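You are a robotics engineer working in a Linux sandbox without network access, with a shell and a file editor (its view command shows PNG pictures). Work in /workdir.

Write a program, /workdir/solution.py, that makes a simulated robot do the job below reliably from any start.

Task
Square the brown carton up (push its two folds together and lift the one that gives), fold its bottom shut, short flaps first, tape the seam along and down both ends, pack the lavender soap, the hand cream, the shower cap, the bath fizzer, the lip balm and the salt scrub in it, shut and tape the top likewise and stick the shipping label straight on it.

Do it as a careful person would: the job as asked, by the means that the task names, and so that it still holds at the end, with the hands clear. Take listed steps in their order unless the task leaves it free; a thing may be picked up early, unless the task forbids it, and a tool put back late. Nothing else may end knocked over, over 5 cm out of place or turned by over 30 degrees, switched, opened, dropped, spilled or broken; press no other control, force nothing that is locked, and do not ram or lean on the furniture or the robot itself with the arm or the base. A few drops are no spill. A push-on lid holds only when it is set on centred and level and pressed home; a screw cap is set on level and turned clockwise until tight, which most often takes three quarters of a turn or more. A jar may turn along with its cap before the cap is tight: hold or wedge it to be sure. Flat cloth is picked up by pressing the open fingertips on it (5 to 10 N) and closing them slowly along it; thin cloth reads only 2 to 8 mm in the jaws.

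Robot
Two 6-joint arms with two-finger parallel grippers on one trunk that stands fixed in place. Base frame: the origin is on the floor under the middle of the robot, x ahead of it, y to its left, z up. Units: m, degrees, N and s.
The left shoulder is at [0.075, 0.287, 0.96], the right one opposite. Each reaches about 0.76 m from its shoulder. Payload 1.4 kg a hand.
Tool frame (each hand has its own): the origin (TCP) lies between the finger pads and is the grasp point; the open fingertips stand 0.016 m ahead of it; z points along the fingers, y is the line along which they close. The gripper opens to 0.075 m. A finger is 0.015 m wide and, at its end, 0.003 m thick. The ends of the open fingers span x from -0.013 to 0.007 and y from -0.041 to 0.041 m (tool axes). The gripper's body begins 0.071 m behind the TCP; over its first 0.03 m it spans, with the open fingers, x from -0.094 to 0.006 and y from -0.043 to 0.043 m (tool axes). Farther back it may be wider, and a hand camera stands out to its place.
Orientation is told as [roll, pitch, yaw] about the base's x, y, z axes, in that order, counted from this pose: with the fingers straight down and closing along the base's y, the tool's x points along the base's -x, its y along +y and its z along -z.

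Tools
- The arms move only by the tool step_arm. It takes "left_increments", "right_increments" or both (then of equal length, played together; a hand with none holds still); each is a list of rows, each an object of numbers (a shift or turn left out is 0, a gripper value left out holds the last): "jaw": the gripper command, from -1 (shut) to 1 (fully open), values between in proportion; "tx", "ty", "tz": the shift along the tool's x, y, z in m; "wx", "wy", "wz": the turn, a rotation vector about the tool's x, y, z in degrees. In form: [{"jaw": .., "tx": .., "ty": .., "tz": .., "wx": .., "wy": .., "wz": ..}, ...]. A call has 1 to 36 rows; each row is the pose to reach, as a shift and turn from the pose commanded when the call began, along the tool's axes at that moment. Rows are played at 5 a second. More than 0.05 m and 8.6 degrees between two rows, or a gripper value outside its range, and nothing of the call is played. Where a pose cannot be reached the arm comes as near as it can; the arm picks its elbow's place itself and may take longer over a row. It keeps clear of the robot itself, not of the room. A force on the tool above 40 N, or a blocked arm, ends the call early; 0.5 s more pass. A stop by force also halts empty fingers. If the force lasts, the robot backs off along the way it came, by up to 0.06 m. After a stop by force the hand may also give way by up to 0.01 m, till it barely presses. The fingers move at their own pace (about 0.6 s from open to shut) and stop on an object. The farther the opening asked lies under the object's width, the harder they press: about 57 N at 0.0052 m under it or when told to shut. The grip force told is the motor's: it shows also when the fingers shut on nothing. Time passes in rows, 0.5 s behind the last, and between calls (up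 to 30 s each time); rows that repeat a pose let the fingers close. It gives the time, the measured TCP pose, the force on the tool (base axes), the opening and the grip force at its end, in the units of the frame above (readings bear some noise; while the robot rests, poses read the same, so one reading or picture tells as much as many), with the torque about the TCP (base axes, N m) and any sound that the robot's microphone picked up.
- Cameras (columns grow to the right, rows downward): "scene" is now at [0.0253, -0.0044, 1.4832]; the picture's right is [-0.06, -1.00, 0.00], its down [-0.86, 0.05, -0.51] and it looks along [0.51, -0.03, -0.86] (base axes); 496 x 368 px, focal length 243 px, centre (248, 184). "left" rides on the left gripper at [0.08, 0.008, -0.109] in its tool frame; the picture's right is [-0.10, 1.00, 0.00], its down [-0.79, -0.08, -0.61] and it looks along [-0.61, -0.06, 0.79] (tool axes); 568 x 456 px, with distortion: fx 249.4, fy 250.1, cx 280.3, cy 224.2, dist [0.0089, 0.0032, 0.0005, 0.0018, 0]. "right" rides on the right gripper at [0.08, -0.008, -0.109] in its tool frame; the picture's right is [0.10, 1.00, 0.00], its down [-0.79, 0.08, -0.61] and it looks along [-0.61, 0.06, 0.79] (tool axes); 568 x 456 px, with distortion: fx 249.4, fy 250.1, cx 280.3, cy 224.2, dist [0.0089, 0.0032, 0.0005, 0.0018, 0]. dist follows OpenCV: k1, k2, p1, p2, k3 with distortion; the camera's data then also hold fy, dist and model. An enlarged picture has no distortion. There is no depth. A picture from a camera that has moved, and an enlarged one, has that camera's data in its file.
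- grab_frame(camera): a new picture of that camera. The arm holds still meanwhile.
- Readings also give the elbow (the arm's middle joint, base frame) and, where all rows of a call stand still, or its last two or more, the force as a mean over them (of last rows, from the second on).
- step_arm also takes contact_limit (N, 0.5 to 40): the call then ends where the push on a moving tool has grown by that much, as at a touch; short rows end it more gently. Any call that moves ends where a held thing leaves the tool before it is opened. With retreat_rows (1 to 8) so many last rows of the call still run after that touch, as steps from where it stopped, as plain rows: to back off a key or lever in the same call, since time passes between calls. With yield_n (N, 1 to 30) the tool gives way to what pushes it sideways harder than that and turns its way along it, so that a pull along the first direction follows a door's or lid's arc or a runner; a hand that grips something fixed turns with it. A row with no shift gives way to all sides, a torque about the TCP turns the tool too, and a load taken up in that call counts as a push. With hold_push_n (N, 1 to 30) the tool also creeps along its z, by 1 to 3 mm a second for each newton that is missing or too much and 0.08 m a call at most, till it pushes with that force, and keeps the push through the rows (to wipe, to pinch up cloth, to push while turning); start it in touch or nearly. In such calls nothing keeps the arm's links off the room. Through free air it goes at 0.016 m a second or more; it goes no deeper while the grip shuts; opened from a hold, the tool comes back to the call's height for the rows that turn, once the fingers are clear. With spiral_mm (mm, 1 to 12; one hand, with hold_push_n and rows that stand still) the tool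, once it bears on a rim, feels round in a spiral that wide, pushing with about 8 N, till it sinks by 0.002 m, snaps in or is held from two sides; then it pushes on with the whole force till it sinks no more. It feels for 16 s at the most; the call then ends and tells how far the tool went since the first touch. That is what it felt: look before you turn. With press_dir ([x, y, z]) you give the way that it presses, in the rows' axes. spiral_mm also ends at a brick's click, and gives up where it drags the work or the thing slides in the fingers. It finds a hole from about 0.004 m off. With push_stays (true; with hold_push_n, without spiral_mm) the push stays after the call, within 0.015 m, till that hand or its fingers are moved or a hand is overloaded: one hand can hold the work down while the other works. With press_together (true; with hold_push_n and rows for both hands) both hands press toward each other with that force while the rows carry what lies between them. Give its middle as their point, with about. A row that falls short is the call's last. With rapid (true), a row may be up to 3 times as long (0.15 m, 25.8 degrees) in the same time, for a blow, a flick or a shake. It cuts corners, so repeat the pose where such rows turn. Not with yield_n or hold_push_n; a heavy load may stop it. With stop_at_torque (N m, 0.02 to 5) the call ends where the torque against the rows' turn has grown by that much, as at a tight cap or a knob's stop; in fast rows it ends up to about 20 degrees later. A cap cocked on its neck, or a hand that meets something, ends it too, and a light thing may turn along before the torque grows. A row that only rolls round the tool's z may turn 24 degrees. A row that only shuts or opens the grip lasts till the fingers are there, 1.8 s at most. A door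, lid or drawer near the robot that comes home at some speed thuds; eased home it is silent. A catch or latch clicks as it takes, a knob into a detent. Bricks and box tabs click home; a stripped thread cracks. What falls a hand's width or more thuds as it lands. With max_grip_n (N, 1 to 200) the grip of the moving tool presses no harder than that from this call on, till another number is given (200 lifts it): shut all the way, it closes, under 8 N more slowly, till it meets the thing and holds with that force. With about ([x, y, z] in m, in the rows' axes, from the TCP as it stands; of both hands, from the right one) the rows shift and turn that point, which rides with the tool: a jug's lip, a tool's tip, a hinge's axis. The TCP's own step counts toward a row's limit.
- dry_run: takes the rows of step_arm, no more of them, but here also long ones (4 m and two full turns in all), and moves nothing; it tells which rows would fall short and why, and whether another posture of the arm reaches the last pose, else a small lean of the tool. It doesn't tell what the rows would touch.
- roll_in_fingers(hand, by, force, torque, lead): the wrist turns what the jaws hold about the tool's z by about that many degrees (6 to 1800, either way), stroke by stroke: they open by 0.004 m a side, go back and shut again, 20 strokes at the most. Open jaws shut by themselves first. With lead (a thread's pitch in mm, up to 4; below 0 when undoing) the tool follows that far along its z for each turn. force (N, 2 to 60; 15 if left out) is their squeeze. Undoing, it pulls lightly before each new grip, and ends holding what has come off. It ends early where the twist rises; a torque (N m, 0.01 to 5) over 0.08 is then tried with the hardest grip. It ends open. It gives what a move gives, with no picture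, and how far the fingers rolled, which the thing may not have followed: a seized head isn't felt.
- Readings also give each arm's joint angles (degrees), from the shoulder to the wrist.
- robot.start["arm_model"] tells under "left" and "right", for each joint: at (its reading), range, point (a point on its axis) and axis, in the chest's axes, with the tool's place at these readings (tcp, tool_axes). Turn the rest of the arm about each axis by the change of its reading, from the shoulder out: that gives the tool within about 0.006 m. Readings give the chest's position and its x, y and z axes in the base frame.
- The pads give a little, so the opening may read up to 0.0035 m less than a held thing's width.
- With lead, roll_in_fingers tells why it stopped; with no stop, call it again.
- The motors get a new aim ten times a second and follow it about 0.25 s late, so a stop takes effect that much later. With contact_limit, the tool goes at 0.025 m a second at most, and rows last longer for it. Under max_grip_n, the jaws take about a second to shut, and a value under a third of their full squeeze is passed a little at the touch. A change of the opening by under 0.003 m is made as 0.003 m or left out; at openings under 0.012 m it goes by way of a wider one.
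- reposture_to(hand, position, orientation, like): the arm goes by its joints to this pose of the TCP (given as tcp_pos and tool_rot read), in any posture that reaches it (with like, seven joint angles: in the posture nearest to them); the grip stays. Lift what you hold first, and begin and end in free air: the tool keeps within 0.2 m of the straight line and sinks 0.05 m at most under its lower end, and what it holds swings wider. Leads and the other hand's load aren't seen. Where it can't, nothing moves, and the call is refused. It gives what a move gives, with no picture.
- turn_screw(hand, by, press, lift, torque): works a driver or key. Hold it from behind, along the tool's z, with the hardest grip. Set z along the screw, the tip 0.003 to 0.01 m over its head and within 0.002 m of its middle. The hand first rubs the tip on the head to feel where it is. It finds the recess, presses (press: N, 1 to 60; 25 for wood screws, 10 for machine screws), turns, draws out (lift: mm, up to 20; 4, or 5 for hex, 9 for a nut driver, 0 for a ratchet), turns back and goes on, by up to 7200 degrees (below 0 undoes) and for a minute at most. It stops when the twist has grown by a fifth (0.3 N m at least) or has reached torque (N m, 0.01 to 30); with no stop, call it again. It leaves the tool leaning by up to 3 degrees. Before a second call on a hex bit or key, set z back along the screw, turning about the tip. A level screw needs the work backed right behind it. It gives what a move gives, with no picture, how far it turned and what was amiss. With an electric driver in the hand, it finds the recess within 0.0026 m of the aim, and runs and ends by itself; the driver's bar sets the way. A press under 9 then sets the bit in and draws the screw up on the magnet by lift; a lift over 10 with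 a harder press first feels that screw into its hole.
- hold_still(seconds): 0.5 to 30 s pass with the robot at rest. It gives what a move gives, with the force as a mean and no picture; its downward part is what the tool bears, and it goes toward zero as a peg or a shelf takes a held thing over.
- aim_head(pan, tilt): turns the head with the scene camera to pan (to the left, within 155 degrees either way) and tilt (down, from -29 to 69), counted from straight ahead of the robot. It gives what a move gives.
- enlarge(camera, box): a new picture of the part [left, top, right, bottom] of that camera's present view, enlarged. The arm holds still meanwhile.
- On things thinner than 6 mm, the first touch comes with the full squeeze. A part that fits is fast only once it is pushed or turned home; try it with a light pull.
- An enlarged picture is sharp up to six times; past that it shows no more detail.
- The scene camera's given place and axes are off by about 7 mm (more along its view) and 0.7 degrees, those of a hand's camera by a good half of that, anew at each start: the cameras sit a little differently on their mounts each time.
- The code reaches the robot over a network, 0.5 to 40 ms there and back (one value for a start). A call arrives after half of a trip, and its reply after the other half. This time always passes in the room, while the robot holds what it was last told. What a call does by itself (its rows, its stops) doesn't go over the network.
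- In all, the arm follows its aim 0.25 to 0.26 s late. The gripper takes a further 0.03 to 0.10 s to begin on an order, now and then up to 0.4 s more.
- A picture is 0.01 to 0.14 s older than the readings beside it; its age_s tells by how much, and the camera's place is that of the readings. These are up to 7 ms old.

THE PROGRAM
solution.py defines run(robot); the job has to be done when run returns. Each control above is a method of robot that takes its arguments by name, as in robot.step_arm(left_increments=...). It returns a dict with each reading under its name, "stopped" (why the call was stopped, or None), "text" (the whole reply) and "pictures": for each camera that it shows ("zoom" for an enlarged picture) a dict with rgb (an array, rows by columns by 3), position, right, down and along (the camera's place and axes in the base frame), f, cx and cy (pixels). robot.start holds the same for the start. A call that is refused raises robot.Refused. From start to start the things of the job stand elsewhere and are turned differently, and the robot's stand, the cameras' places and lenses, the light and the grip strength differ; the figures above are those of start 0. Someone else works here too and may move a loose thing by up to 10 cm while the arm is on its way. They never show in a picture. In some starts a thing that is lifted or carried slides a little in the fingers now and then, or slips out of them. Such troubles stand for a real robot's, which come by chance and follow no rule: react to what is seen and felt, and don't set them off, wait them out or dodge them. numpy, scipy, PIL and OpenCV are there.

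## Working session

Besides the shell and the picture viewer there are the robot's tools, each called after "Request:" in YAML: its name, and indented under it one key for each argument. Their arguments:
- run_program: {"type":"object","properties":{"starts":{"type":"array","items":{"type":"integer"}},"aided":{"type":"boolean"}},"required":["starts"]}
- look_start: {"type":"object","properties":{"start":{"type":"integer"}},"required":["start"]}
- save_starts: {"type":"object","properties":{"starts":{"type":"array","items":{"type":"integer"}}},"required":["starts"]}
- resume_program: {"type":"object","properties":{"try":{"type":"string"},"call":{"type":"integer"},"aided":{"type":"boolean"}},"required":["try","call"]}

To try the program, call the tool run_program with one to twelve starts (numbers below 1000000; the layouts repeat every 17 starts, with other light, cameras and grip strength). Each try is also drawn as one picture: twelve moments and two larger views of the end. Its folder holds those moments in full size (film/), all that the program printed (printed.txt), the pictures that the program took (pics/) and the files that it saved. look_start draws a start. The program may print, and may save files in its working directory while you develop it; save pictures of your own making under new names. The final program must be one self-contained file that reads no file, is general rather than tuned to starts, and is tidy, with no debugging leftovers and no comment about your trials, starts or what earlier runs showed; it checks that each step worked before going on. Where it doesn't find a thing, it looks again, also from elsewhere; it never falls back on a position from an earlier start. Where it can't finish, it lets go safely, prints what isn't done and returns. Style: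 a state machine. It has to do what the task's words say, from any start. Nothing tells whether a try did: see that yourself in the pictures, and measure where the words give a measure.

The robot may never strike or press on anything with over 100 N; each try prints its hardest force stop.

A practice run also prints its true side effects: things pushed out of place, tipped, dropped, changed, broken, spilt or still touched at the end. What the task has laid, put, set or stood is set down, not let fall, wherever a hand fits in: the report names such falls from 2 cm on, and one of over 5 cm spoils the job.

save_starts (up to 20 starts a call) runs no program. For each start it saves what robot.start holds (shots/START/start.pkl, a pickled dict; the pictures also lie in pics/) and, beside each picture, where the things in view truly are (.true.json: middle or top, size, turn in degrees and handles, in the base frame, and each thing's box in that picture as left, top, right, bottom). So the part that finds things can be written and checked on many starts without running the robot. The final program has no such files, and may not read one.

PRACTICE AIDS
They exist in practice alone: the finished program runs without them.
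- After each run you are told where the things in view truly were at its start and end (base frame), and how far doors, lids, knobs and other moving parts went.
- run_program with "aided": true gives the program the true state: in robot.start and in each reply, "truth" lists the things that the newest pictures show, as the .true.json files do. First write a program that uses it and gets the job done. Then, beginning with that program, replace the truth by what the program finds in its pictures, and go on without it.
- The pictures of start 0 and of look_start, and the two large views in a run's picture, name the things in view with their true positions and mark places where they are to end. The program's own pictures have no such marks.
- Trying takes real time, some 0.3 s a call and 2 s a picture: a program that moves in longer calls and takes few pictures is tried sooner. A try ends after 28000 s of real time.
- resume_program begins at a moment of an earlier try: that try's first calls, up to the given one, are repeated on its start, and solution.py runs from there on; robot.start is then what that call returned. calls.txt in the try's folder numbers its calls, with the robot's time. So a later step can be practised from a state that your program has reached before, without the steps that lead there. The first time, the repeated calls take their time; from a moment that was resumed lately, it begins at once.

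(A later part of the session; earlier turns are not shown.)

```bash
cd /workdir/src; cat j_flaps.py k_tape.py
```

```text
# ------------------------------------------------------- folding the flaps

def off_flap(g, h, T):
    """The pose over a flap from which the open fingers can go round it to T."""
    ends = [shifted(about(T, tip_of(T), T[:3, 1], deg), Z * 0.04) for deg in range(-30, 31, 5)]
    return ends[choose(g, h, [[blend(T, E, 0.5), E] for E in ends], width=0.035, other=g.body(OTHER[h]), cost=np.abs(np.linspace(-0.3, 0.3, 13)))]


def pinch(g, h, which, slide, keep_clear):
    """Takes hold of a standing long flap, in a way that still suits after a slide of the carton."""
    F = flap_frame(g.carton.squared(which), g.carton.rim, which, 0)
    keys = [(x, slope, flip) for x in np.arange(-0.085, 0.04, 0.015) for slope in range(-50, 51, 5) for flip in (90, -90)]
    holds = np.array([F @ tip([CARD / 2, x, FLAP - 0.025], spin(0, slope) @ spin(2, flip) @ DOWN) for x, slope, flip in keys])
    cost = 2 * lack(ik(h, holds)[1], 12) + V(*[(x / 0.25) ** 2 + (slope / 120) ** 2 for x, slope, _ in keys])
    best = choose(g, h, (slide @ holds)[:, None], width=0.01, other=keep_clear, cost=cost)
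    log('   pinch', keys[best])  # dev
    above = off_flap(g, h, holds[best])
    g.travel(h, above, width=0.035)
    moved = g.confirm(g.carton, slack=0.012)
    g.follow({h: [moved @ above, moved @ holds[best]]}, v=0.05)
    g.grip(h, 0)
    g.show('pinch', [h])  # dev
    if not 0.0015 < g.width(h) < 0.007:
        raise Trouble('the flap is not between the fingers')
    g.relax(h)
    g.push[h] = -3 * Z


def release(g, h):
    """Lets go of a pinched flap and draws the fingers off it."""
    g.relax(h)
    g.grip(h, 0.035)
    g.move({h: off_flap(g, h, g.aim[h])}, v=0.08)


SHORT = {-22: 0, -12: 0, -3: 1, 5: 4, 13: 5, 22: 5, 32: 5, 45: 4, 60: 3, 75: 3, 90: 3, 105: 3, 119: 3, 131: 3}   # a short flap's angles and forces


def short_path(g, h, which, S, other=None):
    """Tool poses and openings with which the fingertips bend a short flap well past square, and poses for the way back.

    While nothing else keeps the carton square, the tips start apart: they turn the skewed end wall square
    before the flap's corners can catch on the long flaps."""
    carton, steps = g.carton, V(*SHORT)
    rim, opposite = carton.rim, min(carton.flaps[(which + 2) % 4], 62)
    steps[0] -= max(0, 90 - carton.angle)
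    widths = 0.032 * (steps < 50) * (carton.way == STANDING and opposite < 45)
    frames = [flap_frame(S, rim, which, a) for a in steps]
    points = [at(F, [0.005, np.interp(a, (65, 110), (-0.038, 0)), np.interp(a, (75, 105), (0.057, 0.054))]) for a, F in zip(steps, frames)]
    holder = [] if other else [block(S @ flat(0, 0, 90 * which, 0), (-0.11, -0.3, rim + 0.1), (0.02, -0.03, rim + 0.35))]
    scenes = [carton_blocks(S, rim, np.roll((max(a, -10) + (20 if a < 50 else 5), 0, opposite, 0), which)) + holder for a in steps]

    def off_face(k, R):
        y = R[:, :, 1] @ frames[max(k, 2)][:3, :3]
        return (widths[k] > 0) * ((y[:, 0] / 0.2) ** 2 + (np.maximum(np.abs(y[:, 2]) - 0.35, 0) / 0.1) ** 2)

    path = trace(g, h, points, scenes, other, widths, off_face)
    for k in np.flatnonzero(widths):
        y, n = path[k][:3, 1], frames[max(k, 2)][:3, 0]
        path[k] = about(path[k], points[k], np.cross(n, y), np.degrees(np.arcsin(y @ n)))
    return path, widths, [shifted(T, (points[-1] - p) * (1, 1, 0)) for T, p in zip(path[11:5:-1], points[11:5:-1])]


def crease_short(g, which, goal):
    """One hand holds a long flap, and by it slides the carton to the goal; the other bends a short flap so far that it stays half shut."""
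    carton, (h, holder, wall) = g.carton, ('left', 'right', RIGHT) if which == FAR else ('right', 'left', LEFT)
    slide = goal @ inv(carton.squared(wall))
    pinch(g, holder, wall, slide, swept(h, short_path(g, h, which, goal)[0][1::2], hand_balls(0.02)))
    if np.any(gap(goal, carton.squared(wall)) > (0.015, 5)):
        g.push[holder] = np.zeros(3)
        g.follow({holder: [blend(pose(), slide, s) @ g.aim[holder] for s in (0.25, 0.5, 0.75, 1, 1)]}, v=0.05, w=20, most=5)
        g.relax(holder)
        g.push[holder] = -3 * Z
        carton.expect(frame=slide @ carton.frame)
        g.look(carton)
    S = carton.squared(wall)
    path, widths, back = short_path(g, h, which, S, g.body(holder))
    check(h, path[:8], width=widths[0], other=g.body(holder))  # dev
    g.travel(h, path[0], width=widths[0])
    g.settle(h)
    carton.expect(frame=S, angle=90 if carton.way == UPRIGHT else 88, flaps={which: 67})
    for k, (deg, force) in list(enumerate(SHORT.items()))[1:]:
        if widths[k] < widths[k - 1]:
            g.grip(h, 0)
        g.drag[h] = -force * flap_frame(S, carton.rim, which, deg)[:3, 0]
        g.follow({h: path[k]}, hold=[holder], most=6)
        if deg in (13, 45, 60, 75, 105, 131): g.show(deg, F=S)  # dev
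        if deg in (32, 131): g.snap(at(S, Z * carton.rim))  # dev
        if np.linalg.norm(g.error(h)) > 0.022:
            g.relax(*HANDS)
            g.move({h: path[k - 1::-1]}, v=0.08)
            raise Trouble('the flap is caught')
    g.relax(*HANDS)
    g.move({h: back}, v=0.1)
    g.stand_back(h)
    release(g, holder)


def bar(S, rim, up=0.0, lean=8, y=0.022):
    """The left tool with the slanting edge of its shut fingers lying along the seam."""
    R = S[:3, :3] @ spin(0, -lean) @ axes([cos(50), 0, -sin(50)], x=Z)
    return tip(at(S, [0.058, y, rim + up]), R)


NOTCH = V(-0.03, 0, -0.016)   # on the slanting edge of the shut fingers
SWING = {8: 18, 16: 18, 24: 15, 33: 11, 42: 8, 52: 6, 64: 5, 75: 5, 86: 5}   # a long flap's angles, and the force at each


def edge_path(S, rim, which, x, start, azimuth, lean):
    """Tool poses that come down on a long flap's edge with the fingers' slanting edge and swing it shut."""
    R, path = spin(2, azimuth) @ spin(0, lean) @ axes([-cos(48), 0, -sin(48)], x=Z), []
    for a in (start, *SWING):
        edge = at(flap_frame(S, rim, which, a), [CARD / 2, x if which == RIGHT else -x, FLAP + 0.001])
        path.append(pose(edge, flap_frame(S, rim, which, max(-10, a - 80))[:3, :3] @ R) @ pose(-NOTCH))
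    return [shifted(path[0], 0.035 * Z), shifted(path[0], 0.008 * Z)] + path


def plan_edge(g, h, which, places, other, angles):
    S, rim, start = g.carton.frame, g.carton.rim, np.clip(g.carton.flaps[which], -10, 5)
    keys = [(x, az, lean) for x in places for az in range(-60, 61, 5) for lean in range(-30, 31, 10)]
    options = [edge_path(S, rim, which, x, start, az, lean) for x, az, lean in keys]
    cost = V(*[(az / 150) ** 2 + (lean / 80) ** 2 for _, az, lean in keys])
    return options[choose(g, h, [P[:9] for P in options], [carton_blocks(S, rim, angles)], other=other, cost=cost)]


def crease_long(g, h, path, midway=lambda: None):
    """Bends a long flap flat and lets it come back. The force is steep, so that the light carton neither slides nor tips."""
    g.follow({h: path[1]}, v=0.06)
    g.settle(h)
    for T, (deg, force) in zip(path[2:], [(0, 12), *SWING.items()]):
        g.push[h] = -force * Z
        g.move({h: T}, v=0.05)
        if deg == 52:
            midway()
        if deg in (24, 52, 86): g.show(deg, F=g.carton.frame)  # dev
        if deg in (52, 86): g.snap(tip_of(T))  # dev
    g.push[h] = np.zeros(3)
    g.move({h: path[-2:5:-1] + [shifted(path[6], Z * up) for up in (0.01, 0.04)]}, v=0.06)


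def face_arc(S, rim, which, x, start, reach=0.054):
    """The way of a fingertip that presses a creased long flap flat."""
    along = x if which == RIGHT else -x
    return np.array([at(flap_frame(S, rim, which, a), [0.006, along, reach]) for a in np.linspace(start - 16, 90, 7)])


def crease_first_long(g):
    """The left fingers hold both short flaps down till the right long flap is over them."""
    S, rim = g.carton.frame, g.carton.rim
    path = plan_edge(g, 'right', RIGHT, (0.05, 0.065, 0.08), swept('left', [bar(S, rim, up) for up in (-0.008, 0.01)], hand_balls(0)), [None] * 4)
    g.travel('right', path[0], width=0)
    g.travel('left', bar(S, rim, 0.05, 10, 0.015), width=0)
    g.follow({'left': [bar(S, rim, 0.03, 8, 0.018), bar(S, rim, 0.01), bar(S, rim, -0.008)]}, v=0.05)
    g.show('bar', F=S); g.snap(at(S, Z * rim))  # dev
    g.carton.expect(flaps={FAR: 80, NEAR: 80, RIGHT: 32})

    def leave():
        options = [[shifted(bar(S, rim, up, 8 + lean * up / 0.12, 0.022 + y * (up / 0.12) ** 2), -back * up * S[:3, 0]) for up in (0.01, 0.04, 0.08, 0.12)]
                   for lean in (10, 20, 30, 40) for y in (0.02, 0.04, 0.06) for back in (0, 0.25, 0.5)]
        g.move({'left': options[choose(g, 'left', options, [carton_blocks(S, rim, (None, 0, None, 52))], other=g.body('right'))]}, v=0.08)
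        g.stand_back('left')

    crease_long(g, 'right', path, leave)


def crease_second_long(g):
    path = plan_edge(g, 'left', LEFT, (-0.04, 0, 0.04), g.body('right'), [None, None, None, g.carton.flaps[RIGHT]])
    g.travel('left', path[0], width=0)
    g.carton.expect(flaps={LEFT: 42})
    crease_long(g, 'left', path)


def shut_long(g, keep_clear):
    """Presses both long flaps flat and leaves the right hand on them, with a finger on each."""
    S, rim, start = g.carton.frame, g.carton.rim, np.clip(g.carton.flaps, 25, 60)
    turns = [S[:3, :3] @ spin(2, across) @ spin(1, lean) @ DOWN for across in range(30, 56, 5) for lean in range(-50, -19, 5)]
    widths, arc = [0.042 / abs(R[:, 1] @ S[:3, 1]) for R in turns], face_arc(S, rim, RIGHT, 0.055, start[RIGHT]) + 0.004 * Z
    options = [[tip(p + R[:, 1] * np.sign(R[:, 1] @ S[:3, 1]) * (width + 0.003) / 2, R) for p in arc] for R, width in zip(turns, widths)]
    best = choose(g, 'right', options, [[block(S, (-0.115, -0.08, 0), (0.115, 0.08, rim))]], 0.06, keep_clear)
    scenes = [carton_blocks(S, rim, (None, a + 8, None, start[RIGHT])) for a in np.linspace(start[LEFT], 90, 7)]
    paths = {'right': options[best]}
    paths['left'] = trace(g, 'left', face_arc(S, rim, LEFT, -0.05, start[LEFT]), scenes, swept('right', options[best][-1:], hand_balls(widths[best])))
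    for h, which, width, force in (('left', LEFT, 0, 9), ('right', RIGHT, widths[best], 15)):
        g.travel(h, paths[h][0], width=width)
        g.settle(h)
        g.move({h: paths[h][1:]}, v=0.05)
        g.push[h] = -force * Z
        g.follow({h: paths[h][-1:] * 2})
        g.carton.x[4 + which] = 90
        g.show('shut', F=S); g.snap(at(S, Z * rim))  # dev
    g.relax('left')
    g.carton.x[4:8] = 90
    g.back_off('left')
    g.follow({'right': paths['right'][-1:] * 2})


# ------------------------------------------------------------------ taping

GUN_BALLS = np.array([(0, 0, z, 0.016) for z in (-0.015, 0.015)] + [(-0.04, 0.025, 0, 0.03)] + [(x, 0.032, 0, 0.02) for x in (-0.21, -0.245, -0.275)]
                     + [(*ROLL + 0.027 * V(cos(a), sin(a), 0), 0.032) for a in range(0, 360, 60)])
TO_TAPE, TO_TURN = (pose([x, 0.032, -0.003], spin(2, roll) @ DOWN) for x, roll in ((-0.18, 180), (-0.235, 0)))   # grips on the handle
LEG = 0.045                # how far the tape goes down each end


def gun_load(grasp):
    T = inv(grasp)
    return Load(np.c_[at(T, GUN_BALLS[:, :3]), GUN_BALLS[:, 3]], 0.42, at(T, [-0.11, 0.045, 0]), T[:3, 3])


def gun_place(g):
    """Where the gun can lie for both grips: the wrist does not turn far enough for the taping grip where it is kept."""
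    home, hand = np.r_[at(g.gun.frame, ROLL)[:2], -55], hand_balls(0.05)
    tools = [('left', [pose(GUN_HALF * Z - ROLL) @ grasp], hand) for grasp in (TO_TAPE, TO_TURN)]
    body = GUN.points(V(0, 0, 0)[None])[0][0, ::6] - ROLL - TABLE * Z
    body = body[body[:, 0] > -0.06]

    def cost(rows):
        return crowding(g, g.gun, flat(*rows.T), body, tools, 0.04) + (((rows - home) / (0.3, 0.2, 80)) ** 2).sum(1)

    return flat(*cheapest(cost, home, (0.04, 0.03, 10))[0]) @ pose(GUN_HALF * Z - ROLL)


def take_gun(g, grasp):
    g.travel('left', shifted(g.gun.frame @ grasp, 0.07 * Z), width=0.05)
    g.confirm(g.gun, 'left', 0.02)
    T = g.gun.frame @ grasp
    g.follow({'left': [shifted(T, 0.035 * Z), T]}, v=0.06)
    g.settle('left')
    g.grip('left', 0, rows=5)
    g.show('gun', ['left'], F=g.gun.frame)  # dev
    if not 0.012 < g.width('left') < 0.026:
        raise Trouble('the tape gun is not between the fingers')
    g.take('left', g.gun, gun_load(grasp), T)
    g.move({'left': shifted(T, 0.04 * Z)}, v=0.06)


def move_gun(g, goal):
    take_gun(g, TO_TURN)
    g.gun.x, g.load['left'].home = spot_of(goal), goal @ TO_TURN
    g.put_back('left')


def gun_pose(S, x, z, tilt):
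    """The left tool with the gun over the seam and its roller at x, z; with no tilt the gun points straight down."""
    return S @ pose([x, 0, z], spin(1, tilt) @ np.column_stack([-Z, -X, Y])) @ TO_TAPE


def closing_place(g, rim):
    """Where the carton is best stood to be folded shut and taped."""
    near, O = V(0.39, 0.02, 32), pose()
    gun = np.r_[hand_balls(0.02), gun_load(TO_TAPE).balls]
    tools = [('left', [gun_pose(O, x, rim + z, tilt)], gun) for x, z, tilt in ((-0.145, -LEG, 0), (-0.11, 0.02, 0), (0.13, -LEG, 62), (0.16, -LEG, 33))]
    tools += [('left', [bar(O, rim, up)], hand_balls(0)) for up in (0, 0.05)]
    body = Solid((-0.115, -0.08, 0), (0.115, 0.08, 0.075), step=0.025).points

    def cost(rows):
        return crowding(g, g.carton, flat(*rows.T), body, tools) + (((rows - near) / (0.07, 0.1, 14)) ** 2).sum(1)

    return flat(*cheapest(cost, near, (0.025, 0.035, 5))[0])


class Roller:
    """Leads the gun's roller over the faces of the carton; places are (x, z, tilt) in the carton's frame."""

    def __init__(self, g):
        self.g, self.S, self.free = g, g.carton.frame, np.zeros(6)

    def hover(self, *places):
        self.g.forget('left')
        self.g.bias['left'] = self.free
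        self.g.move({'left': [gun_pose(self.S, *p) for p in places]}, v=0.05, w=25)
        self.g.settle('left', near=0.003)
        self.free = self.g.bias['left']
        self.g.show(('hover', places[-1]), F=self.g.carton.frame)  # dev

    def roll(self, places, normal, force, pull=1.0):
        g, R = self.g, self.S[:3, :3]
        g.push['left'], g.drag['left'] = -force * R @ V(normal[0], 0, normal[1]), pull * R @ V(normal[1], 0, -normal[0])
        for p in places:
            g.follow({'left': gun_pose(self.S, *p)}, v=0.08, w=25, most=5)
            g.show(np.round(p, 3), F=self.g.carton.frame)  # dev
            if abs(R @ V(normal[1], 0, -normal[0]) @ g.error('left')) > 0.018:
                raise Trouble('the roller is caught')

    def land(self, place, normal, force):
        """Presses on a face and takes the place where it is felt for the true one."""
        self.roll([place] * 2, normal, force, 0)
        n = self.S[:3, :3] @ V(normal[0], 0, normal[1])
        off = n @ self.g.error('left')
        if abs(off) > 0.025 or -n @ self.g.force('left') < 0:
            raise Trouble('the roller does not meet the carton')
        self.S, self.g.bias['left'] = shifted(self.S, -off * n), self.free


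def tape(g):
    """Lays tape up the near end, along the seam and down the far end, and cuts it."""
    rim, gun = g.carton.rim, Roller(g)
    end, top, low = HALF[0] + CARD + ROLLER, rim + CARD + ROLLER, rim + CARD - LEG - 0.005
    gun.hover((-end - 0.018, low, 0))
    gun.land((-end, low, 0), (-1, 0), 4)
    g.snap(at(gun.S, Z * rim))  # dev
    gun.roll([(-end, z, 0) for z in ((low + rim) / 2 - 0.008, rim - 0.018)], (-1, 0), 4)
    gun.roll([(-end, rim - 0.006, 0)], (-1, 0), 2.5)
    gun.hover((-end + 0.003, top, 0), (-0.108, top + 0.002, 0))
    gun.land((-0.105, top, 0), (0, 1), 4)
    gun.roll([(x, top, 0) for x in (-0.088, -0.07)], (0, 1), 6)
    gun.roll([(-0.07, top, 0)], (0, 1), 6, 0)
    g.snap(at(gun.S, Z * rim))  # dev
    step_aside(g)
    gun.roll([(x, top, a) for x, a in ((-0.04, 8), (-0.01, 19), (0.02, 30), (0.05, 42), (0.075, 52), (0.098, 62))], (0, 1), 6)
    gun.roll([(0.106, top, 62)], (0, 1), 2.5)
    gun.hover((end + 0.002, top - 0.003, 62), (end + 0.004, rim - 0.016, 62))
    gun.land((end, rim - 0.016, 62), (1, 0), 3)
    low = rim + CARD - LEG
    gun.roll([(end, z, 62) for z in (rim - 0.03, low, low)], (1, 0), 4)
    g.snap(at(gun.S, Z * rim))  # dev
    for out, tilt in ((0.002, 50), (0.005, 40), (0.008, 33), (0.012, 26)):
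        gun.roll([(end + out, low, tilt)], (1, 0), 4)
        if 'snap' in g.last['text']:
            break
    gun.hover((end + 0.035, low, tilt), (end + 0.04, rim + 0.05, 35))
    g.relax('right')
    g.move({'right': shifted(g.aim['right'], 0.04 * Z)}, v=0.08)


def step_aside(g):
    """The right hand leaves the seam to the roller and holds the carton down beside it."""
    S, rim = g.carton.frame, g.carton.rim
    lane = [block(S, (-0.3, -GUN_HALF, rim + 0.02), (0.4, 0.1, 0.6)), block(S, (-0.115, -0.08, 0), (0.115, 0.08, rim))]
    now = g.aim['right'][:3, :3]
    options = [[tip(at(S, [0.01, -0.058, rim + 0.008]), R)] for R in POSTURES]
    T = options[choose(g, 'right', options, [lane], cost=(3 - (POSTURES * now).sum((1, 2))) / 2)][0]
    g.relax('right')
    g.move({'right': shifted(g.aim['right'], 0.025 * Z)}, v=0.06)
    g.move({'right': shifted(T, 0.025 * Z)}, v=0.1, width={'right': 0})
    g.follow({'right': shifted(T, 0.006 * Z)}, v=0.05)
    g.push['right'] = -15 * Z
    g.follow({'right': [T, T]}, v=0.04)
```

```bash
cd /workdir/src; cat l_flip.py m_pack.py n_label.py o_job.py
```

```text
# -------------------------------------------------- turning the carton over

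SQUEEZE, OFF = 13, 0.022     # with what force the hands hold it, and from how far they close in


def body_frame(S, pitch):
    """The middle of the walls of a carton with a shut bottom: it stands on its open flaps at pitch 0 and on its end wall at 90."""
    corners = np.array([[x, 0, z] for x in (-HALF[0] - CARD, HALF[0] + CARD) for z in (-WALL / 2 - FLAP, WALL / 2 + CARD)])
    return S @ pose(-Z * (corners @ spin(1, pitch).T)[:, 2].min(), spin(1, pitch))


def body_block(B):
    return block(B, (-0.114, -0.079, -0.126), (0.114, 0.079, 0.054))


def clasps(g, h, start, goal, tilt, steps):
    """The way of the carton's middle from start to goal, the merit of a hand's best grip for it, and that grip's tool poses.

    Both open fingertips are on a long wall. They grip only where they stand nearly square on it: the left ones do so
    for tipping, and the right ones are a pivot."""
    shares = np.linspace(0, 1, steps)
    way = np.array([shifted(body_frame(blend(start, goal, s), tilt * s), 0.012 * Z * (tilt > 0)) for s in shares])
    leans = (-12, 12) if tilt and h == 'left' else (-30, -22, -12, 12, 22, 35, 50)
    roll, a, b = np.array([(roll, a, b) for roll in range(0, 360, 10) for a in leans for b in leans if a * b > 0]).T[..., None]
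    R = spin(1, roll) @ axes(-SIDE[h] * Y, x=Z) @ spin(1, a + (b - a) * shares)
    T = way @ pose(V(0 if tilt else -0.045, SIDE[h] * (HALF[1] + CARD), -0.005) - R @ TIP - 0.007 * np.sign(a)[..., None] * R[..., 0], R)
    ends = T[:, [0, -1]].copy()
    ends[..., :3, 3] += SIDE[h] * OFF * way[[0, -1], :3, 1]
    cost = np.abs(np.diff(ik(h, T)[0], axis=1)).max((1, 2)) * steps / 1000 + np.abs(T[:, 0, 2, 1]) * (tilt == 0) / 2
    merit = merits(g, h, np.concatenate([T, ends], 1), [[body_block(B)] for B in (*way, way[0], way[-1])], 0.05, cost=cost)
    log('   clasp', h, brief(spot_of(goal)), tilt, merit.max().round(2), *[round(v[merit.argmax()] * k) for v, k in zip(g.spared, (1, 1000))]) if steps > 3 else 0  # dev
    return way, merit.max(), T[merit.argmax()]


def tipping_place(g):
    """Where the hands can best tip the carton onto its end wall."""
    rows = np.array([(x, y, yaw) for x in (0.36, 0.39, 0.42, 0.45) for y in (-0.02, 0.015, 0.05, 0.085, 0.12) for yaw in (2, 11)])
    body = Solid((-0.13, -0.08, 0), (0.115, 0.08, 0.075), step=0.025).points
    costs = crowding(g, g.carton, flat(*rows.T), body, []) + (((rows - (0.41, 0.02, 11)) / (0.15, 0.25, 40)) ** 2).sum(1)
    return max(((min(clasps(g, h, flat(*rows[k]), flat(*rows[k]), 90, 3)[1] for h in HANDS) - costs[k], k, flat(*rows[k])) for k in np.argsort(costs)[:12]))[2]


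def carry(g, goal, tilt):
    """Both hands take the standing carton by its long walls, and slide it to the goal or tip it onto its far end wall there."""
    grips = {}
    for h in HANDS:
        way, _, grips[h] = clasps(g, h, g.carton.frame, goal, tilt, 10 if tilt else 4)
        if tilt:
            grips[h] = [shifted(grips[h][0], -0.012 * Z), *grips[h], shifted(grips[h][-1], -0.012 * Z)]
    way = [way[0], *way, way[-1]] if tilt else way

    def press(k, off, force, v):
        for h in HANDS:
            g.push[h] = -SIDE[h] * force * way[k][:3, 1]
        g.move({h: shifted(grips[h][k], way[k][:3, 1] * SIDE[h] * off) for h in HANDS}, v=v, w=15)
        g.show(k, F=way[k])  # dev
        return (g.force('right') - g.force('left')) @ way[k][:3, 1] / 2

    for h in HANDS:
        g.travel(h, shifted(grips[h][0], way[0][:3, 1] * SIDE[h] * OFF), width=0.05)
    g.confirm(g.carton)
    g.carton.expect(g.carton.way + (tilt > 0), goal)
    g.follow({h: [shifted(grips[h][0], way[0][:3, 1] * SIDE[h] * off) for off in (0.013, 0.005)] for h in HANDS}, v=0.05)
    depth = next((d for d in (0, 0.004, 0.008, 0.012) if press(0, -d, SQUEEZE, 0.025) > 0.75 * SQUEEZE), None)
    held = depth is not None
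    for k in range(1, len(way)):
        held = held and press(k, -depth, SQUEEZE, 0.05) > 0.4 * SQUEEZE
        if k in (1, 6): g.snap(way[k][:3, 3], 2)  # dev
    g.relax(*HANDS)
    g.move({h: shifted(g.aim[h], way[-1][:3, 1] * SIDE[h] * OFF) for h in HANDS}, v=0.04)
    if not held:
        raise Trouble('the carton has slipped from between the hands')


# ----------------------------------------------------------------- packing

PAD = V(0, 0, 0.008)


def packing_place(g):
    """Where the right hand can best reach into the upright carton."""
    near, O = V(0.37, 0, 30), pose()
    body = Solid((-0.115, -0.08, 0), (0.115, 0.08, 0.075), step=0.025).points
    tools = [('right', [tip([0.02, -0.028, z], leaning(-10, pitch))], hand_balls(0)) for z, pitch in ((0.06, 5), (0.06, 5), (0.15, 12))]
    tools += [('left', [tip([0.11, 0.02, RIM + FLAP + 0.02], leaning(-30))], hand_balls(0))]

    def cost(rows):
        return crowding(g, g.carton, flat(*rows.T), body, tools, 0.025, 0.03) + (((rows - near) / (0.2, 0.2, 50)) ** 2).sum(1)

    return flat(*cheapest(cost, near, (0.035, 0.035, 10))[0])


def way_in(g, P, good):
    """Tool poses from over the upright carton to a little above the pose P inside it."""
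    S = g.carton.frame
    walls = [block(S @ flat(0, 0, 90 * k, 0), (HALF[k % 2], -0.09 - 0.03 * (k % 2), 0), (HALF[k % 2] + 0.02, 0.09 + 0.03 * (k % 2), RIM + FLAP)) for k in range(4)]
    low = 0.042 - good.slot[2] / 2
    ups, shares = np.linspace(RIM + FLAP + 0.012 - good.slot[2], low + 0.012, 4), (1, 0.6, 0.2, 0)
    keys = [(more, back) for more in range(0, 41, 5) for back in (-0.02, 0, 0.02, 0.04)]
    options = [[shifted(about(P, P[:3, 3], S[:3, 1], -more * s), S[:3, :3] @ V(-back * s, -good.slot[1] / 2, up)) for up, s in zip(ups, shares)]
               for more, back in keys]
    hand = np.r_[hand_balls(good.size[1]), g.load['right'].balls]
    best = choose(g, 'right', options, [walls], hand=hand, cost=V(*[more / 200 + abs(back) for more, back in keys]))
    log('   way', keys[best], ik('right', np.array(options[best] + [P]))[1].round())  # dev
    return options[best] + [shifted(P, low * Z)]


def pick(g, good):
    """The right hand takes a good; gives the pose that this has in the tool's frame."""
    wide, top = good.size[1], good.size[2] / 2
    keys = [(360 * k / good.ways, lean, good.pitch + more) for k in range(good.ways) for lean in (-16, -8, 0, 8, 16) for more in range(-16, 33, 8)]
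    grasps = [pose(spin(2, way) @ V(good.ahead, 0, top - 0.01), spin(2, way) @ leaning(lean, pitch)) @ pose(-PAD) for way, lean, pitch in keys]
    cost = V(*[(lean / 25) ** 2 + ((pitch - good.pitch) / 35) ** 2 for _, lean, pitch in keys])
    opening = min(0.075, wide + 0.022)
    best = choose(g, 'right', [[shifted(good.frame @ T, Z * up) for up in (0, 0.06)] for T in grasps], width=opening, cost=cost, but=good)
    log(good.name, keys[best])  # dev
    g.travel('right', shifted(good.frame @ grasps[best], 0.06 * Z), width=opening)
    g.confirm(good, 'right', 0.02)
    T, held = good.frame @ grasps[best], inv(pose([good.ahead, 0, top - 0.01], leaning(0, keys[best][2])) @ pose(-PAD))
    g.follow({'right': shifted(T, 0.028 * Z)}, v=0.08)
    g.follow({'right': T}, v=0.06)
    g.settle('right', near=0.002)
    g.grip('right', 0, rows=7, max_grip_n=12)
    g.show('grip', ['right'], F=good.frame)  # dev
    if abs(g.width('right') - wide) > 0.008:
        raise Trouble(f'the {good.name} is not between the fingers')
    g.take('right', good, Load(np.c_[at(held, good.corners), np.full(8, 0.005)], 0.06), T)
    g.move({'right': shifted(T, 0.06 * Z)}, v=0.08)
    return held


def pack(g, good):
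    """The right hand takes a good and sets it down in the carton."""
    held = pick(g, good)
    g.look(g.carton)
    S, R = g.carton.frame, leaning(10 * np.sign(good.slot[1]), good.pitch)
    spot = good.slot + Z * FLOOR - R @ held[:3, 3]
    spot[2] = good.slot[2] + FLOOR - (at(held, good.corners) @ R.T)[:, 2].min()
    P = S @ pose(spot, R)
    way = way_in(g, P, good)
    g.travel('right', way[0])
    g.confirm(g.carton)
    g.follow({'right': way[:-1]}, v=0.1)
    g.follow({'right': way[-1]}, v=0.06)
    g.settle('right')
    g.show('over', ['right'], F=S)  # dev
    g.move({'right': shifted(P, 0.002 * Z)}, v=0.025, contact_limit=4)
    g.show('down', ['right'], F=S); g.snap(at(S, Z * .1))  # dev
    g.load['right'] = EMPTY
    g.goods.remove(good)
    g.grip('right', good.size[1] + 0.007, max_grip_n=200)
    g.move({'right': [shifted(g.aim['right'], 0.025 * Z)] + way[:0:-1]}, v=0.08)
    g.move({'right': way[0]})


# --------------------------------------------------------------- labelling

LABEL = V(0.057, 0.038)    # half its length and width; its frame has x from the free end to the end on the feeder
BITE = 0.016               # how much of it the fingers hold


def label_tool(x, z, pitch=36):
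    """The left tool with one finger over and one under a label, its tips at x, z."""
    return tip([x, 0, z], axes([cos(pitch), 0, -sin(pitch)], y=Z))


def peel_label(g):
    """Pinches the label's free end and draws it off the feeder."""
    def path(pitch):
        F, T = g.feeder.frame @ pose(0.076 * Z), label_tool(BITE - LABEL[0], -0.002, pitch)
        return [F @ shifted(T, V(x, 0, z)) for x, z in ((-0.05, 0), (0, 0), (-0.005, 0.012), (-0.02, 0.03), (-0.05, 0.06), (-0.08, 0.1))]

    pitches = V(36, 30, 42)
    pitch = pitches[choose(g, 'left', [path(p) for p in pitches], width=0.026, cost=V(0, 0.1, 0.1), but=g.feeder)]
    g.travel('left', path(pitch)[0], width=0.026)
    g.confirm(g.feeder, 'left', 0.015)
    way = path(pitch)
    g.settle('left')
    g.follow({'left': [blend(way[0], way[1], 0.6), way[1]]}, v=0.05)
    g.grip('left', 0, rows=5)
    g.show('label', ['left'], F=g.feeder.frame); g.snap(tip_of(way[1]), 4)  # dev
    g.move({'left': way[2:]}, v=0.05)
    g.snap(tip_of(way[-1]), 3)  # dev


def lay_label(g):
    """Sets the label's far end on the carton beside the seam, lays the rest down from there, and draws the fingers off."""
    P, free = g.carton.frame @ pose([0, 0.034, RIM + CARD]), 2 * LABEL[0] - BITE + 0.002
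    way = [P @ label_tool(LABEL[0] - np.sqrt(free ** 2 - z * z), z) for z in (0.068, 0.05, 0.03, 0.015, 0.009)]
    g.travel('left', shifted(way[0], 0.04 * Z))
    g.follow({'left': [shifted(way[0], 0.02 * Z), way[0]]}, v=0.05)
    g.settle('left')
    g.snap(P[:3, 3], 3)  # dev
    g.follow({'left': way[1:]}, v=0.04)
    g.show('laid', ['left'], F=P); g.snap(P[:3, 3], 3)  # dev
    g.grip('left', 0.008)
    g.move({'left': [P @ label_tool(-0.07, 0.011), P @ label_tool(-0.095, 0.05)]}, v=0.04)
    g.snap(P[:3, 3], 3)  # dev


def rub_label(g):
    """Two fingertips of the left hand wipe the label down, from its far end."""
    P = g.carton.frame @ pose([0, 0.034, RIM + CARD])
    for width in (0.016, 0.05):
        options = [[P @ tip([x, 0, 0], spin(2, way) @ leaning(0, pitch)) for x in (0.045, 0.015, -0.015, -0.05)] for way in (0, -20, -40) for pitch in (20, 30, 40)]
        path = options[choose(g, 'left', options, width=width, cost=np.repeat([0, 0.1, 0.3], 3))]
        g.travel('left', shifted(path[0], 0.025 * Z), width=width)
        g.follow({'left': shifted(path[0], 0.006 * Z)}, v=0.05)
        g.push['left'] = -6 * Z
        g.follow({'left': path[:1] + path}, v=0.04, most=4)
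        g.show('rubbed', ['left'], F=P)  # dev
        g.relax('left')
        g.move({'left': shifted(g.aim['left'], 0.03 * Z)}, v=0.08)


# ----------------------------------------------------------------- the job

class Job:
    """A state machine. Each state does one step and checks it; the next one follows from what is seen and what has been done."""

    STEPS = {'calibrate': 'measuring the cameras and arms', 'survey': 'finding the things', 'lay_out': 'making room round the carton',
             'square': 'squaring the carton up', 'overbend': 'bending its walls square', 'stand': 'standing it on end',
             'ready_gun': 'laying the tape gun ready', 'near_flap': 'folding the first short flap', 'far_flap': 'folding the second short flap',
             'right_flap': 'folding the first long flap', 'left_flap': 'folding the second long flap', 'tape': 'taping the seam',
             'tip_over': 'tipping the carton over', 'set_upright': 'setting it upright',
             'pack': 'packing', 'label': 'sticking the label on', 'tidy': 'putting the tape gun back'}
    TRIES = 4

    def __init__(self, g):
        self.g, self.done, self.failures = g, set(), dict.fromkeys(self.STEPS, 0)
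        self.gun_home, self.slides = None, 0

    def state(self):
        g, carton, done = self.g, self.g.carton, self.done
        top = carton.way == UPRIGHT
        wanted = {'calibrate': 'calibrate' not in done, 'survey': 'survey' not in done}
        if carton.way == LYING:
            wanted |= {'lay_out': 'lay_out' not in done, 'square': carton.angle < 25, 'overbend': carton.angle < 68, 'stand': True}
        wanted |= {'ready_gun': self.gun_home is None, 'tip_over': ('tape', False) in done and carton.way == STANDING,
                   'set_upright': carton.way == SIDEWAYS, 'pack': top and g.goods}
        if ('tape', top) not in done:
            wanted |= {name: (name, top) not in done for name in ('near_flap', 'far_flap', 'right_flap', 'left_flap', 'tape')}
        wanted |= {'label': 'label' not in done, 'tidy': 'tidy' not in done}
        return next((name for name, needed in wanted.items() if needed), None)

    def run(self):
        while state := self.state():
            self.g.enter(self, state)  # dev
            try:
                getattr(self, state)()
            except (Trouble, self.g.robot.Refused) as trouble:
                print(f'Trouble with {self.STEPS[state]}: {trouble}')
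                log('TROUBLE', state, trouble); self.g.show()  # dev
                self.failures[state] += 1
                if self.g.strict: return  # dev
                self.recover()
                if self.failures[state] >= self.TRIES:
                    print(f'Not done: {self.STEPS[state]}, and all that comes after it.')
                    return
        print('The job is done.')

    def recover(self):
        """Lets go, takes the hands out of the way and looks at everything anew."""
        g = self.g
        for step, *args in ((g.relax, *HANDS), (g.let_go, 'right'), (g.let_go, 'left'), (g.clear_away, 'right'), (g.clear_away, 'left'), (g.review,)):
            for _ in range(2):
                try:
                    step(*args)
                    break
                except (Trouble, g.robot.Refused) as trouble:
                    print(f'Trouble while starting afresh: {trouble}')
                    log('TROUBLE recover', step.__name__, trouble)  # dev

    def see_carton(self):
        self.g.stand_back(*HANDS)
        self.g.look(self.g.carton)
        return self.g.carton

    def calibrate(self):
        self.g.eyes.calibrate()
        self.done.add('calibrate')

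    def survey(self):
        self.g.survey()
        self.done.add('survey')

    def lay_out(self):
        g = self.g
        goal, cost = squaring_place(g)
        log('   lay out', g.carton.x[:3], best_shift(g), '->', goal, cost)  # dev
        if self.slides == 3 or best_shift(g)[1] < squaring_cost(g, goal[None])[0] + 0.25 * (1 + self.slides):
            self.done.add('lay_out')
            return
        self.slides += 1
        slide_flat(g, flat(*goal[:3]))
        g.look(g.carton)

    def square(self):
        g = self.g
        push_folds(g, best_shift(g)[0])
        g.look(g.carton)
        if g.carton.angle < 25:
            raise Trouble('the carton has not opened')

    def overbend(self):
        overbend(self.g)
        if self.see_carton().angle < 68:
            raise Trouble('the carton has sprung back too far')

    def stand(self):
        stand_up(self.g, 'right', STANDING, closing_place(self.g, WALL + FLAP) @ pose(HALF[1] * cos(self.g.carton.angle) * X))
        if self.see_carton().way != STANDING:
            raise Trouble('the carton does not stand')

    def ready_gun(self):
        g = self.g
        home = g.gun.frame
        move_gun(g, gun_place(g))
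        self.gun_home = home

    def folded(self, state, which, least):
        carton = self.see_carton()
        if carton.flaps[which] < least:
            raise Trouble('the flap has sprung back')
        self.done.add((state, carton.way == UPRIGHT))

    def near_flap(self):
        crease_short(self.g, NEAR, closing_place(self.g, self.g.carton.rim))
        self.folded('near_flap', NEAR, 45)

    def far_flap(self):
        crease_short(self.g, FAR, closing_place(self.g, self.g.carton.rim))
        self.folded('far_flap', FAR, 55)

    def right_flap(self):
        crease_first_long(self.g)
        self.folded('right_flap', RIGHT, 15)

    def left_flap(self):
        crease_second_long(self.g)
        self.folded('left_flap', LEFT, 15)

    def tape(self):
        g, S, rim = self.g, self.g.carton.frame, self.g.carton.rim
        hand = np.r_[hand_balls(0.02), gun_load(TO_TAPE).balls]
        shut_long(g, swept('left', [gun_pose(S, x, rim + z, 0) for x, z in ((-0.145, -LEG), (-0.07, 0.015))], hand))
        take_gun(g, TO_TAPE)
        g.travel('left', gun_pose(S, -0.16, rim - 0.02, 0))
        g.confirm(g.carton, slack=0.015)
        tape(g)
        g.stand_back('right')
        g.put_back('left')
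        carton = self.see_carton()
        if min(carton.flaps[[LEFT, RIGHT]]) < 75:
            raise Trouble('the tape does not hold the flaps down')
        self.done.add(('tape', carton.way == UPRIGHT))

    def tip_over(self):
        g = self.g
        goal = tipping_place(g)
        for tilt in (0, 90):
            if tilt or np.any(gap(g.carton.frame, goal) > (0.02, 6)):
                carry(g, goal, tilt)
                self.see_carton()
        if g.carton.way == STANDING:
            raise Trouble('the carton has not tipped over')

    def set_upright(self):
        stand_up(self.g, 'left', UPRIGHT, packing_place(self.g))
        if self.see_carton().way != UPRIGHT:
            raise Trouble('the carton does not stand')

    def pack(self):
        pack(self.g, self.g.goods[0])
        if not self.g.goods:
            self.see_carton()

    def label(self):
        g = self.g
        peel_label(g)
        g.look(g.carton)
        lay_label(g)
        rub_label(g)
        self.done.add('label')

    def tidy(self):
        g = self.g
        move_gun(g, self.gun_home)
        for h in HANDS:
            g.travel(h, PARK[h])
        self.done.add('tidy')
```

```bash
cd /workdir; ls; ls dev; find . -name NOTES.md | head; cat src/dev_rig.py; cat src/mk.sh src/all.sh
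```

```text
__pycache__
dev
last.sh
mont.py
pics
runs
shots
solution.py
src
src_ctx10
start0
NOTES.md
ba0.pkl
ba1003.pkl
ba11.pkl
ba28.pkl
ba5.pkl
base.py
c1.py
c2.py
c3.py
c4.py
c5.py
d1.py
d2.py
e1.py
e10.py
e11.py
e12.py
e13.py
e14.py
e15.py
e16.py
e17.py
e18.py
e19.py
e2.py
e20.py
e3.py
e4.py
e5.py
e6.py
e7.py
e8.py
e9.py
ed.py
fastik.py
goods.pkl
k1.py
k10.py
k11.py
k12.py
k13.py
k14.py
k2.py
k3.py
k4.py
k5.py
k6.py
k7.py
k8.py
k9.py
lay.pkl
lay2.pkl
layouts.pkl
lib.py
mk.sh
plan.py
resurvey.py
s1.py
s2.py
s3.py
t1.py
tools.py
./dev/NOTES.md
import pickle, os, time, sys, glob
np.set_printoptions(precision=4, suppress=True, linewidth=170)
def log(*a):
    with open('log.txt', 'a') as f: print(*a, file=f)
def each(run, name):
    with open(f'/workdir/runs/{run}/{name}.pkl', 'rb') as f:
        while True:
            try: yield pickle.load(f)
            except EOFError: return
def cam_pose(pic): return pose(pic['position'], np.column_stack([pic['right'], pic['down'], pic['along']]))
def mm(p): return (np.asarray(p) * 1000).round().astype(int)
def true_carton(T, way):
    T = {t['name'][13:]: t for t in T if t['name'].startswith('brown carton')}
    def now(n, d=0): return T[n]['now'] if n in T else d
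    th = now('left wall', now('right wall', 180 - now('back wall', 90))); c = T.get('')
    if way == SIDEWAYS: return None
    order = {STANDING: 'left front right back', UPRIGHT: 'right front left back', LYING: 'left back right front'}[way].split()
    ends = ('top', 'bottom') if way == UPRIGHT else ('bottom', 'top')
    fl = [now(f'{n} {e} flap', np.nan) for e in ends for n in order]
    if way == LYING: return V(*c['centre'][:2], c['yaw'] + 90, th, *fl) if c else None
    if way == UPRIGHT and 'inside' in T: return V(*T['inside']['top'][:2], wrap(T['inside']['yaw'] - 30, 180) + 30, 90, *fl)
    if not c: return None
    R = turn(Z, c['yaw'] + 180 * (way == STANDING)); return V(*(V(*c['centre'][:2]) + (R @ V(-0.075 * cos(th), -0.075 * sin(th) - 0.00175, 0))[:2]), wrap(c['yaw'] + 180 * (way == STANDING)), th, *fl)
def truths(T):
    out = {}
    if 'red tape gun' in T: t = T['red tape gun']; out['tape gun'] = spot_of(flat(*t['centre'][:2], t['yaw']) @ pose([0.1393, -0.05, 0]))
    if 'shipping label' in T: t = T['shipping label']; out['label feeder'] = V(*t['centre'][:2], t['yaw'] + 90)
    if 'gift tray' in T: t = T['gift tray']; out['tray'] = V(*t['centre'][:2], t['yaw'])
    if 'carton leaflet' in T: t = T['carton leaflet']; out['leaflet'] = spot_of(flat(*t['centre'][:2], t['yaw'] + 90) @ pose([-.0965, 0, 0]))
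    for good in GOODS:
        if good[0] in T: t = T[good[0]]; out[good[0]] = V(*t['centre'][:2], t['yaw'])
    return out
def brief(x): return ' '.join(f'{v:.0f}' for v in (*x[:2] * 1000, *x[2:8]))
class Dev(Bench):
    strict, snaps, stop_at = True, True, ()
    def __init__(self, robot):
        self.n = 0; self.fresh = []; super().__init__(robot)
    def call(self, name, **kw):
        r = super().call(name, **kw); self.n += 1
        if 'truth' in r and r['pictures']: self.fresh = r['truth']
        if name == 'step_arm':
            extra = [l for l in r['text'].split('\n') if not l.startswith(('t:', 'stops so far', 'left_', 'right_', 'chest', 'head', 'left joints', 'right joints'))]
            if extra: log('   call', self.n, '|', ' / '.join(extra).replace("the force on the tool changed by as much as was asked; the commanded pose now lies on the row's line, as far along as the tool got", 'CONTACT')[:300])
        return r
    def everything(self): return [self.carton, self.gun, self.feeder, self.tray, self.leaflet]
    def enter(self, job, state):
        log(f'== {state} call {self.n} t {self.last.get("t", 0):.0f} cpu {time.process_time():.0f}')
        d = {k: getattr(self, k) for k in ('bias', 'push', 'drag', 'sent', 'aim', 'n', 'edge')}
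        d.update(stamp=stamp(self.last), state=state, SHIFT=SHIFT, ZERO=ZERO, mount=self.eyes.mount, whole={k: v for k, v in self.eyes.whole.__dict__.items() if k not in ('nearest', 'tints')}, way=self.carton.way,
                 x={t.name: t.x for t in self.everything() + self.goods}, things=[t.name for t in self.things], job={k: v for k, v in job.__dict__.items() if k != 'g'})
        with open('states.pkl', 'ab') as f: pickle.dump(d, f)
        if state in self.stop_at: raise SystemExit
    def restore(self, job, d):
        self.__dict__.update({k: d[k] for k in ('bias', 'push', 'drag', 'sent', 'aim', 'n', 'edge')}); SHIFT.update(d['SHIFT']); ZERO.update(d['ZERO'])
        self.eyes.mount = d['mount']; self.eyes.whole = View.__new__(View); self.eyes.whole.__dict__.update(d['whole']); self.carton.shape = CARTON[d['way']]
        self.goods = [t for t in self.goods if t.name in d['x']]
        for t in self.everything() + self.goods: t.x = d['x'][t.name]
        self.things = [t for t in self.everything() + self.goods if t.name in d['things']]; job.__dict__.update(d['job'])
    def report(self, thing, fits, views):
        ev, mean, count, shape, x = max(fits, key=lambda f: f[0])
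        true = true_carton(self.fresh, CARTON.index(shape)) if thing is self.carton else truths({t['name']: t for t in self.fresh}).get(thing.name)
        log(f'      [{self.n}] see {thing.name}: {brief(x)} r{mean:.2f} n{count}', *[f'({f[0]:.0f})' for f in fits if len(fits) > 1], '' if true is None else '| true ' + brief(true))
        with open('fits.pkl', 'ab') as f: pickle.dump((self.n, thing.name, CARTON.index(shape) if thing is self.carton else None, thing.x, x, true, [(v.T, v.f, v.c, v.arms, cv2.imencode('.png', v.rgb)[1]) for v in views]), f)
    def show(self, tag='', hands=HANDS, F=None):
        out = []
        for h in hands:
            T = self.tcp(h); R = np.eye(3) if F is None else F[:3, :3].T; p = at(T, self.load[h].point); p = p if F is None else at(inv(F), p)
            out.append(f"{h[0]} {mm(p)} e{mm(-R @ self.error(h))} {gap(T, self.aim[h])[1]:.0f}d F{(R @ self.force(h)).round().astype(int)} w{self.width(h) * 1000:.0f}")
        log(f'[{self.n}] {tag}', ' | '.join(out))
    def snap(self, p, times=2.5):
        if not self.snaps: return
        u, v = self.eyes.whole.pixel(p); H, W = self.eyes.whole.rgb.shape[:2]; a, b = W / times / 2, H / times / 2
        u = np.clip(u, a, W - a); v = np.clip(v, b, H - b)
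        self.call('enlarge', camera='scene', box=[int(u - a), int(v - b), int(u + a), int(v + b)])
        true = true_carton(self.fresh, self.carton.way); log(f'      [{self.n}] snap', '' if true is None else brief(true))
def check(h, Ts, blocks=(), width=0.0, other=None, tag=''):
    Q, room = ik(h, np.array(Ts))
    log('   check', tag, h, 'room', room.round(), 'apart', mm(clearance(*balls(h, Q, hand_balls(width)), [], other)) if other is not None else '')
def resumed(robot):
    """The saved state that fits robot.start, if this is a resumed try."""
    if robot.start['t'] < 1: return None
    for f in sorted(glob.glob('/workdir/runs/*/states.pkl'))[::-1]:
        for d in each(f.split('/')[-2], 'states'):
            if 'stamp' in d and np.allclose(d['stamp'], stamp(robot.start), atol=2e-4): return d
    raise RuntimeError('no state')
def stamp(r): return np.r_[r['left_tcp_pos'], r['right_tcp_pos']]
def run(robot):
    d = resumed(robot)
    if d: Eyes.__init__ = lambda self, g: setattr(self, 'g', g)
    g = Dev(robot); job = Job(g)
    if d: g.restore(job, d)
    try: trial(g, job)
    except SystemExit: pass
#!/bin/bash
cd /workdir/src; cat [a-z]_*.py dev_rig.py "$@" > /workdir/solution.py; python3 -c "import ast;ast.parse(open('/workdir/solution.py').read())"
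#!/bin/bash
cd /workdir/src; export OMP_NUM_THREADS=1 OPENBLAS_NUM_THREADS=1
(timeout 570 python3 fake.py ${1:-0,1,2,3,4,5,6,7} $3 > /tmp/a.txt 2>&1 &  timeout 570 python3 fake.py ${2:-8,9,10,11,12,13,14,15,16} $3 > /tmp/b.txt 2>&1; wait); cat /tmp/a.txt /tmp/b.txt | grep -v -E 'job is done|^Trouble' | sed -e 's/«[^»]*»//g' -e 's/ robot [0-9]*s cpu [0-9]*s//' | cut -c1-200
```

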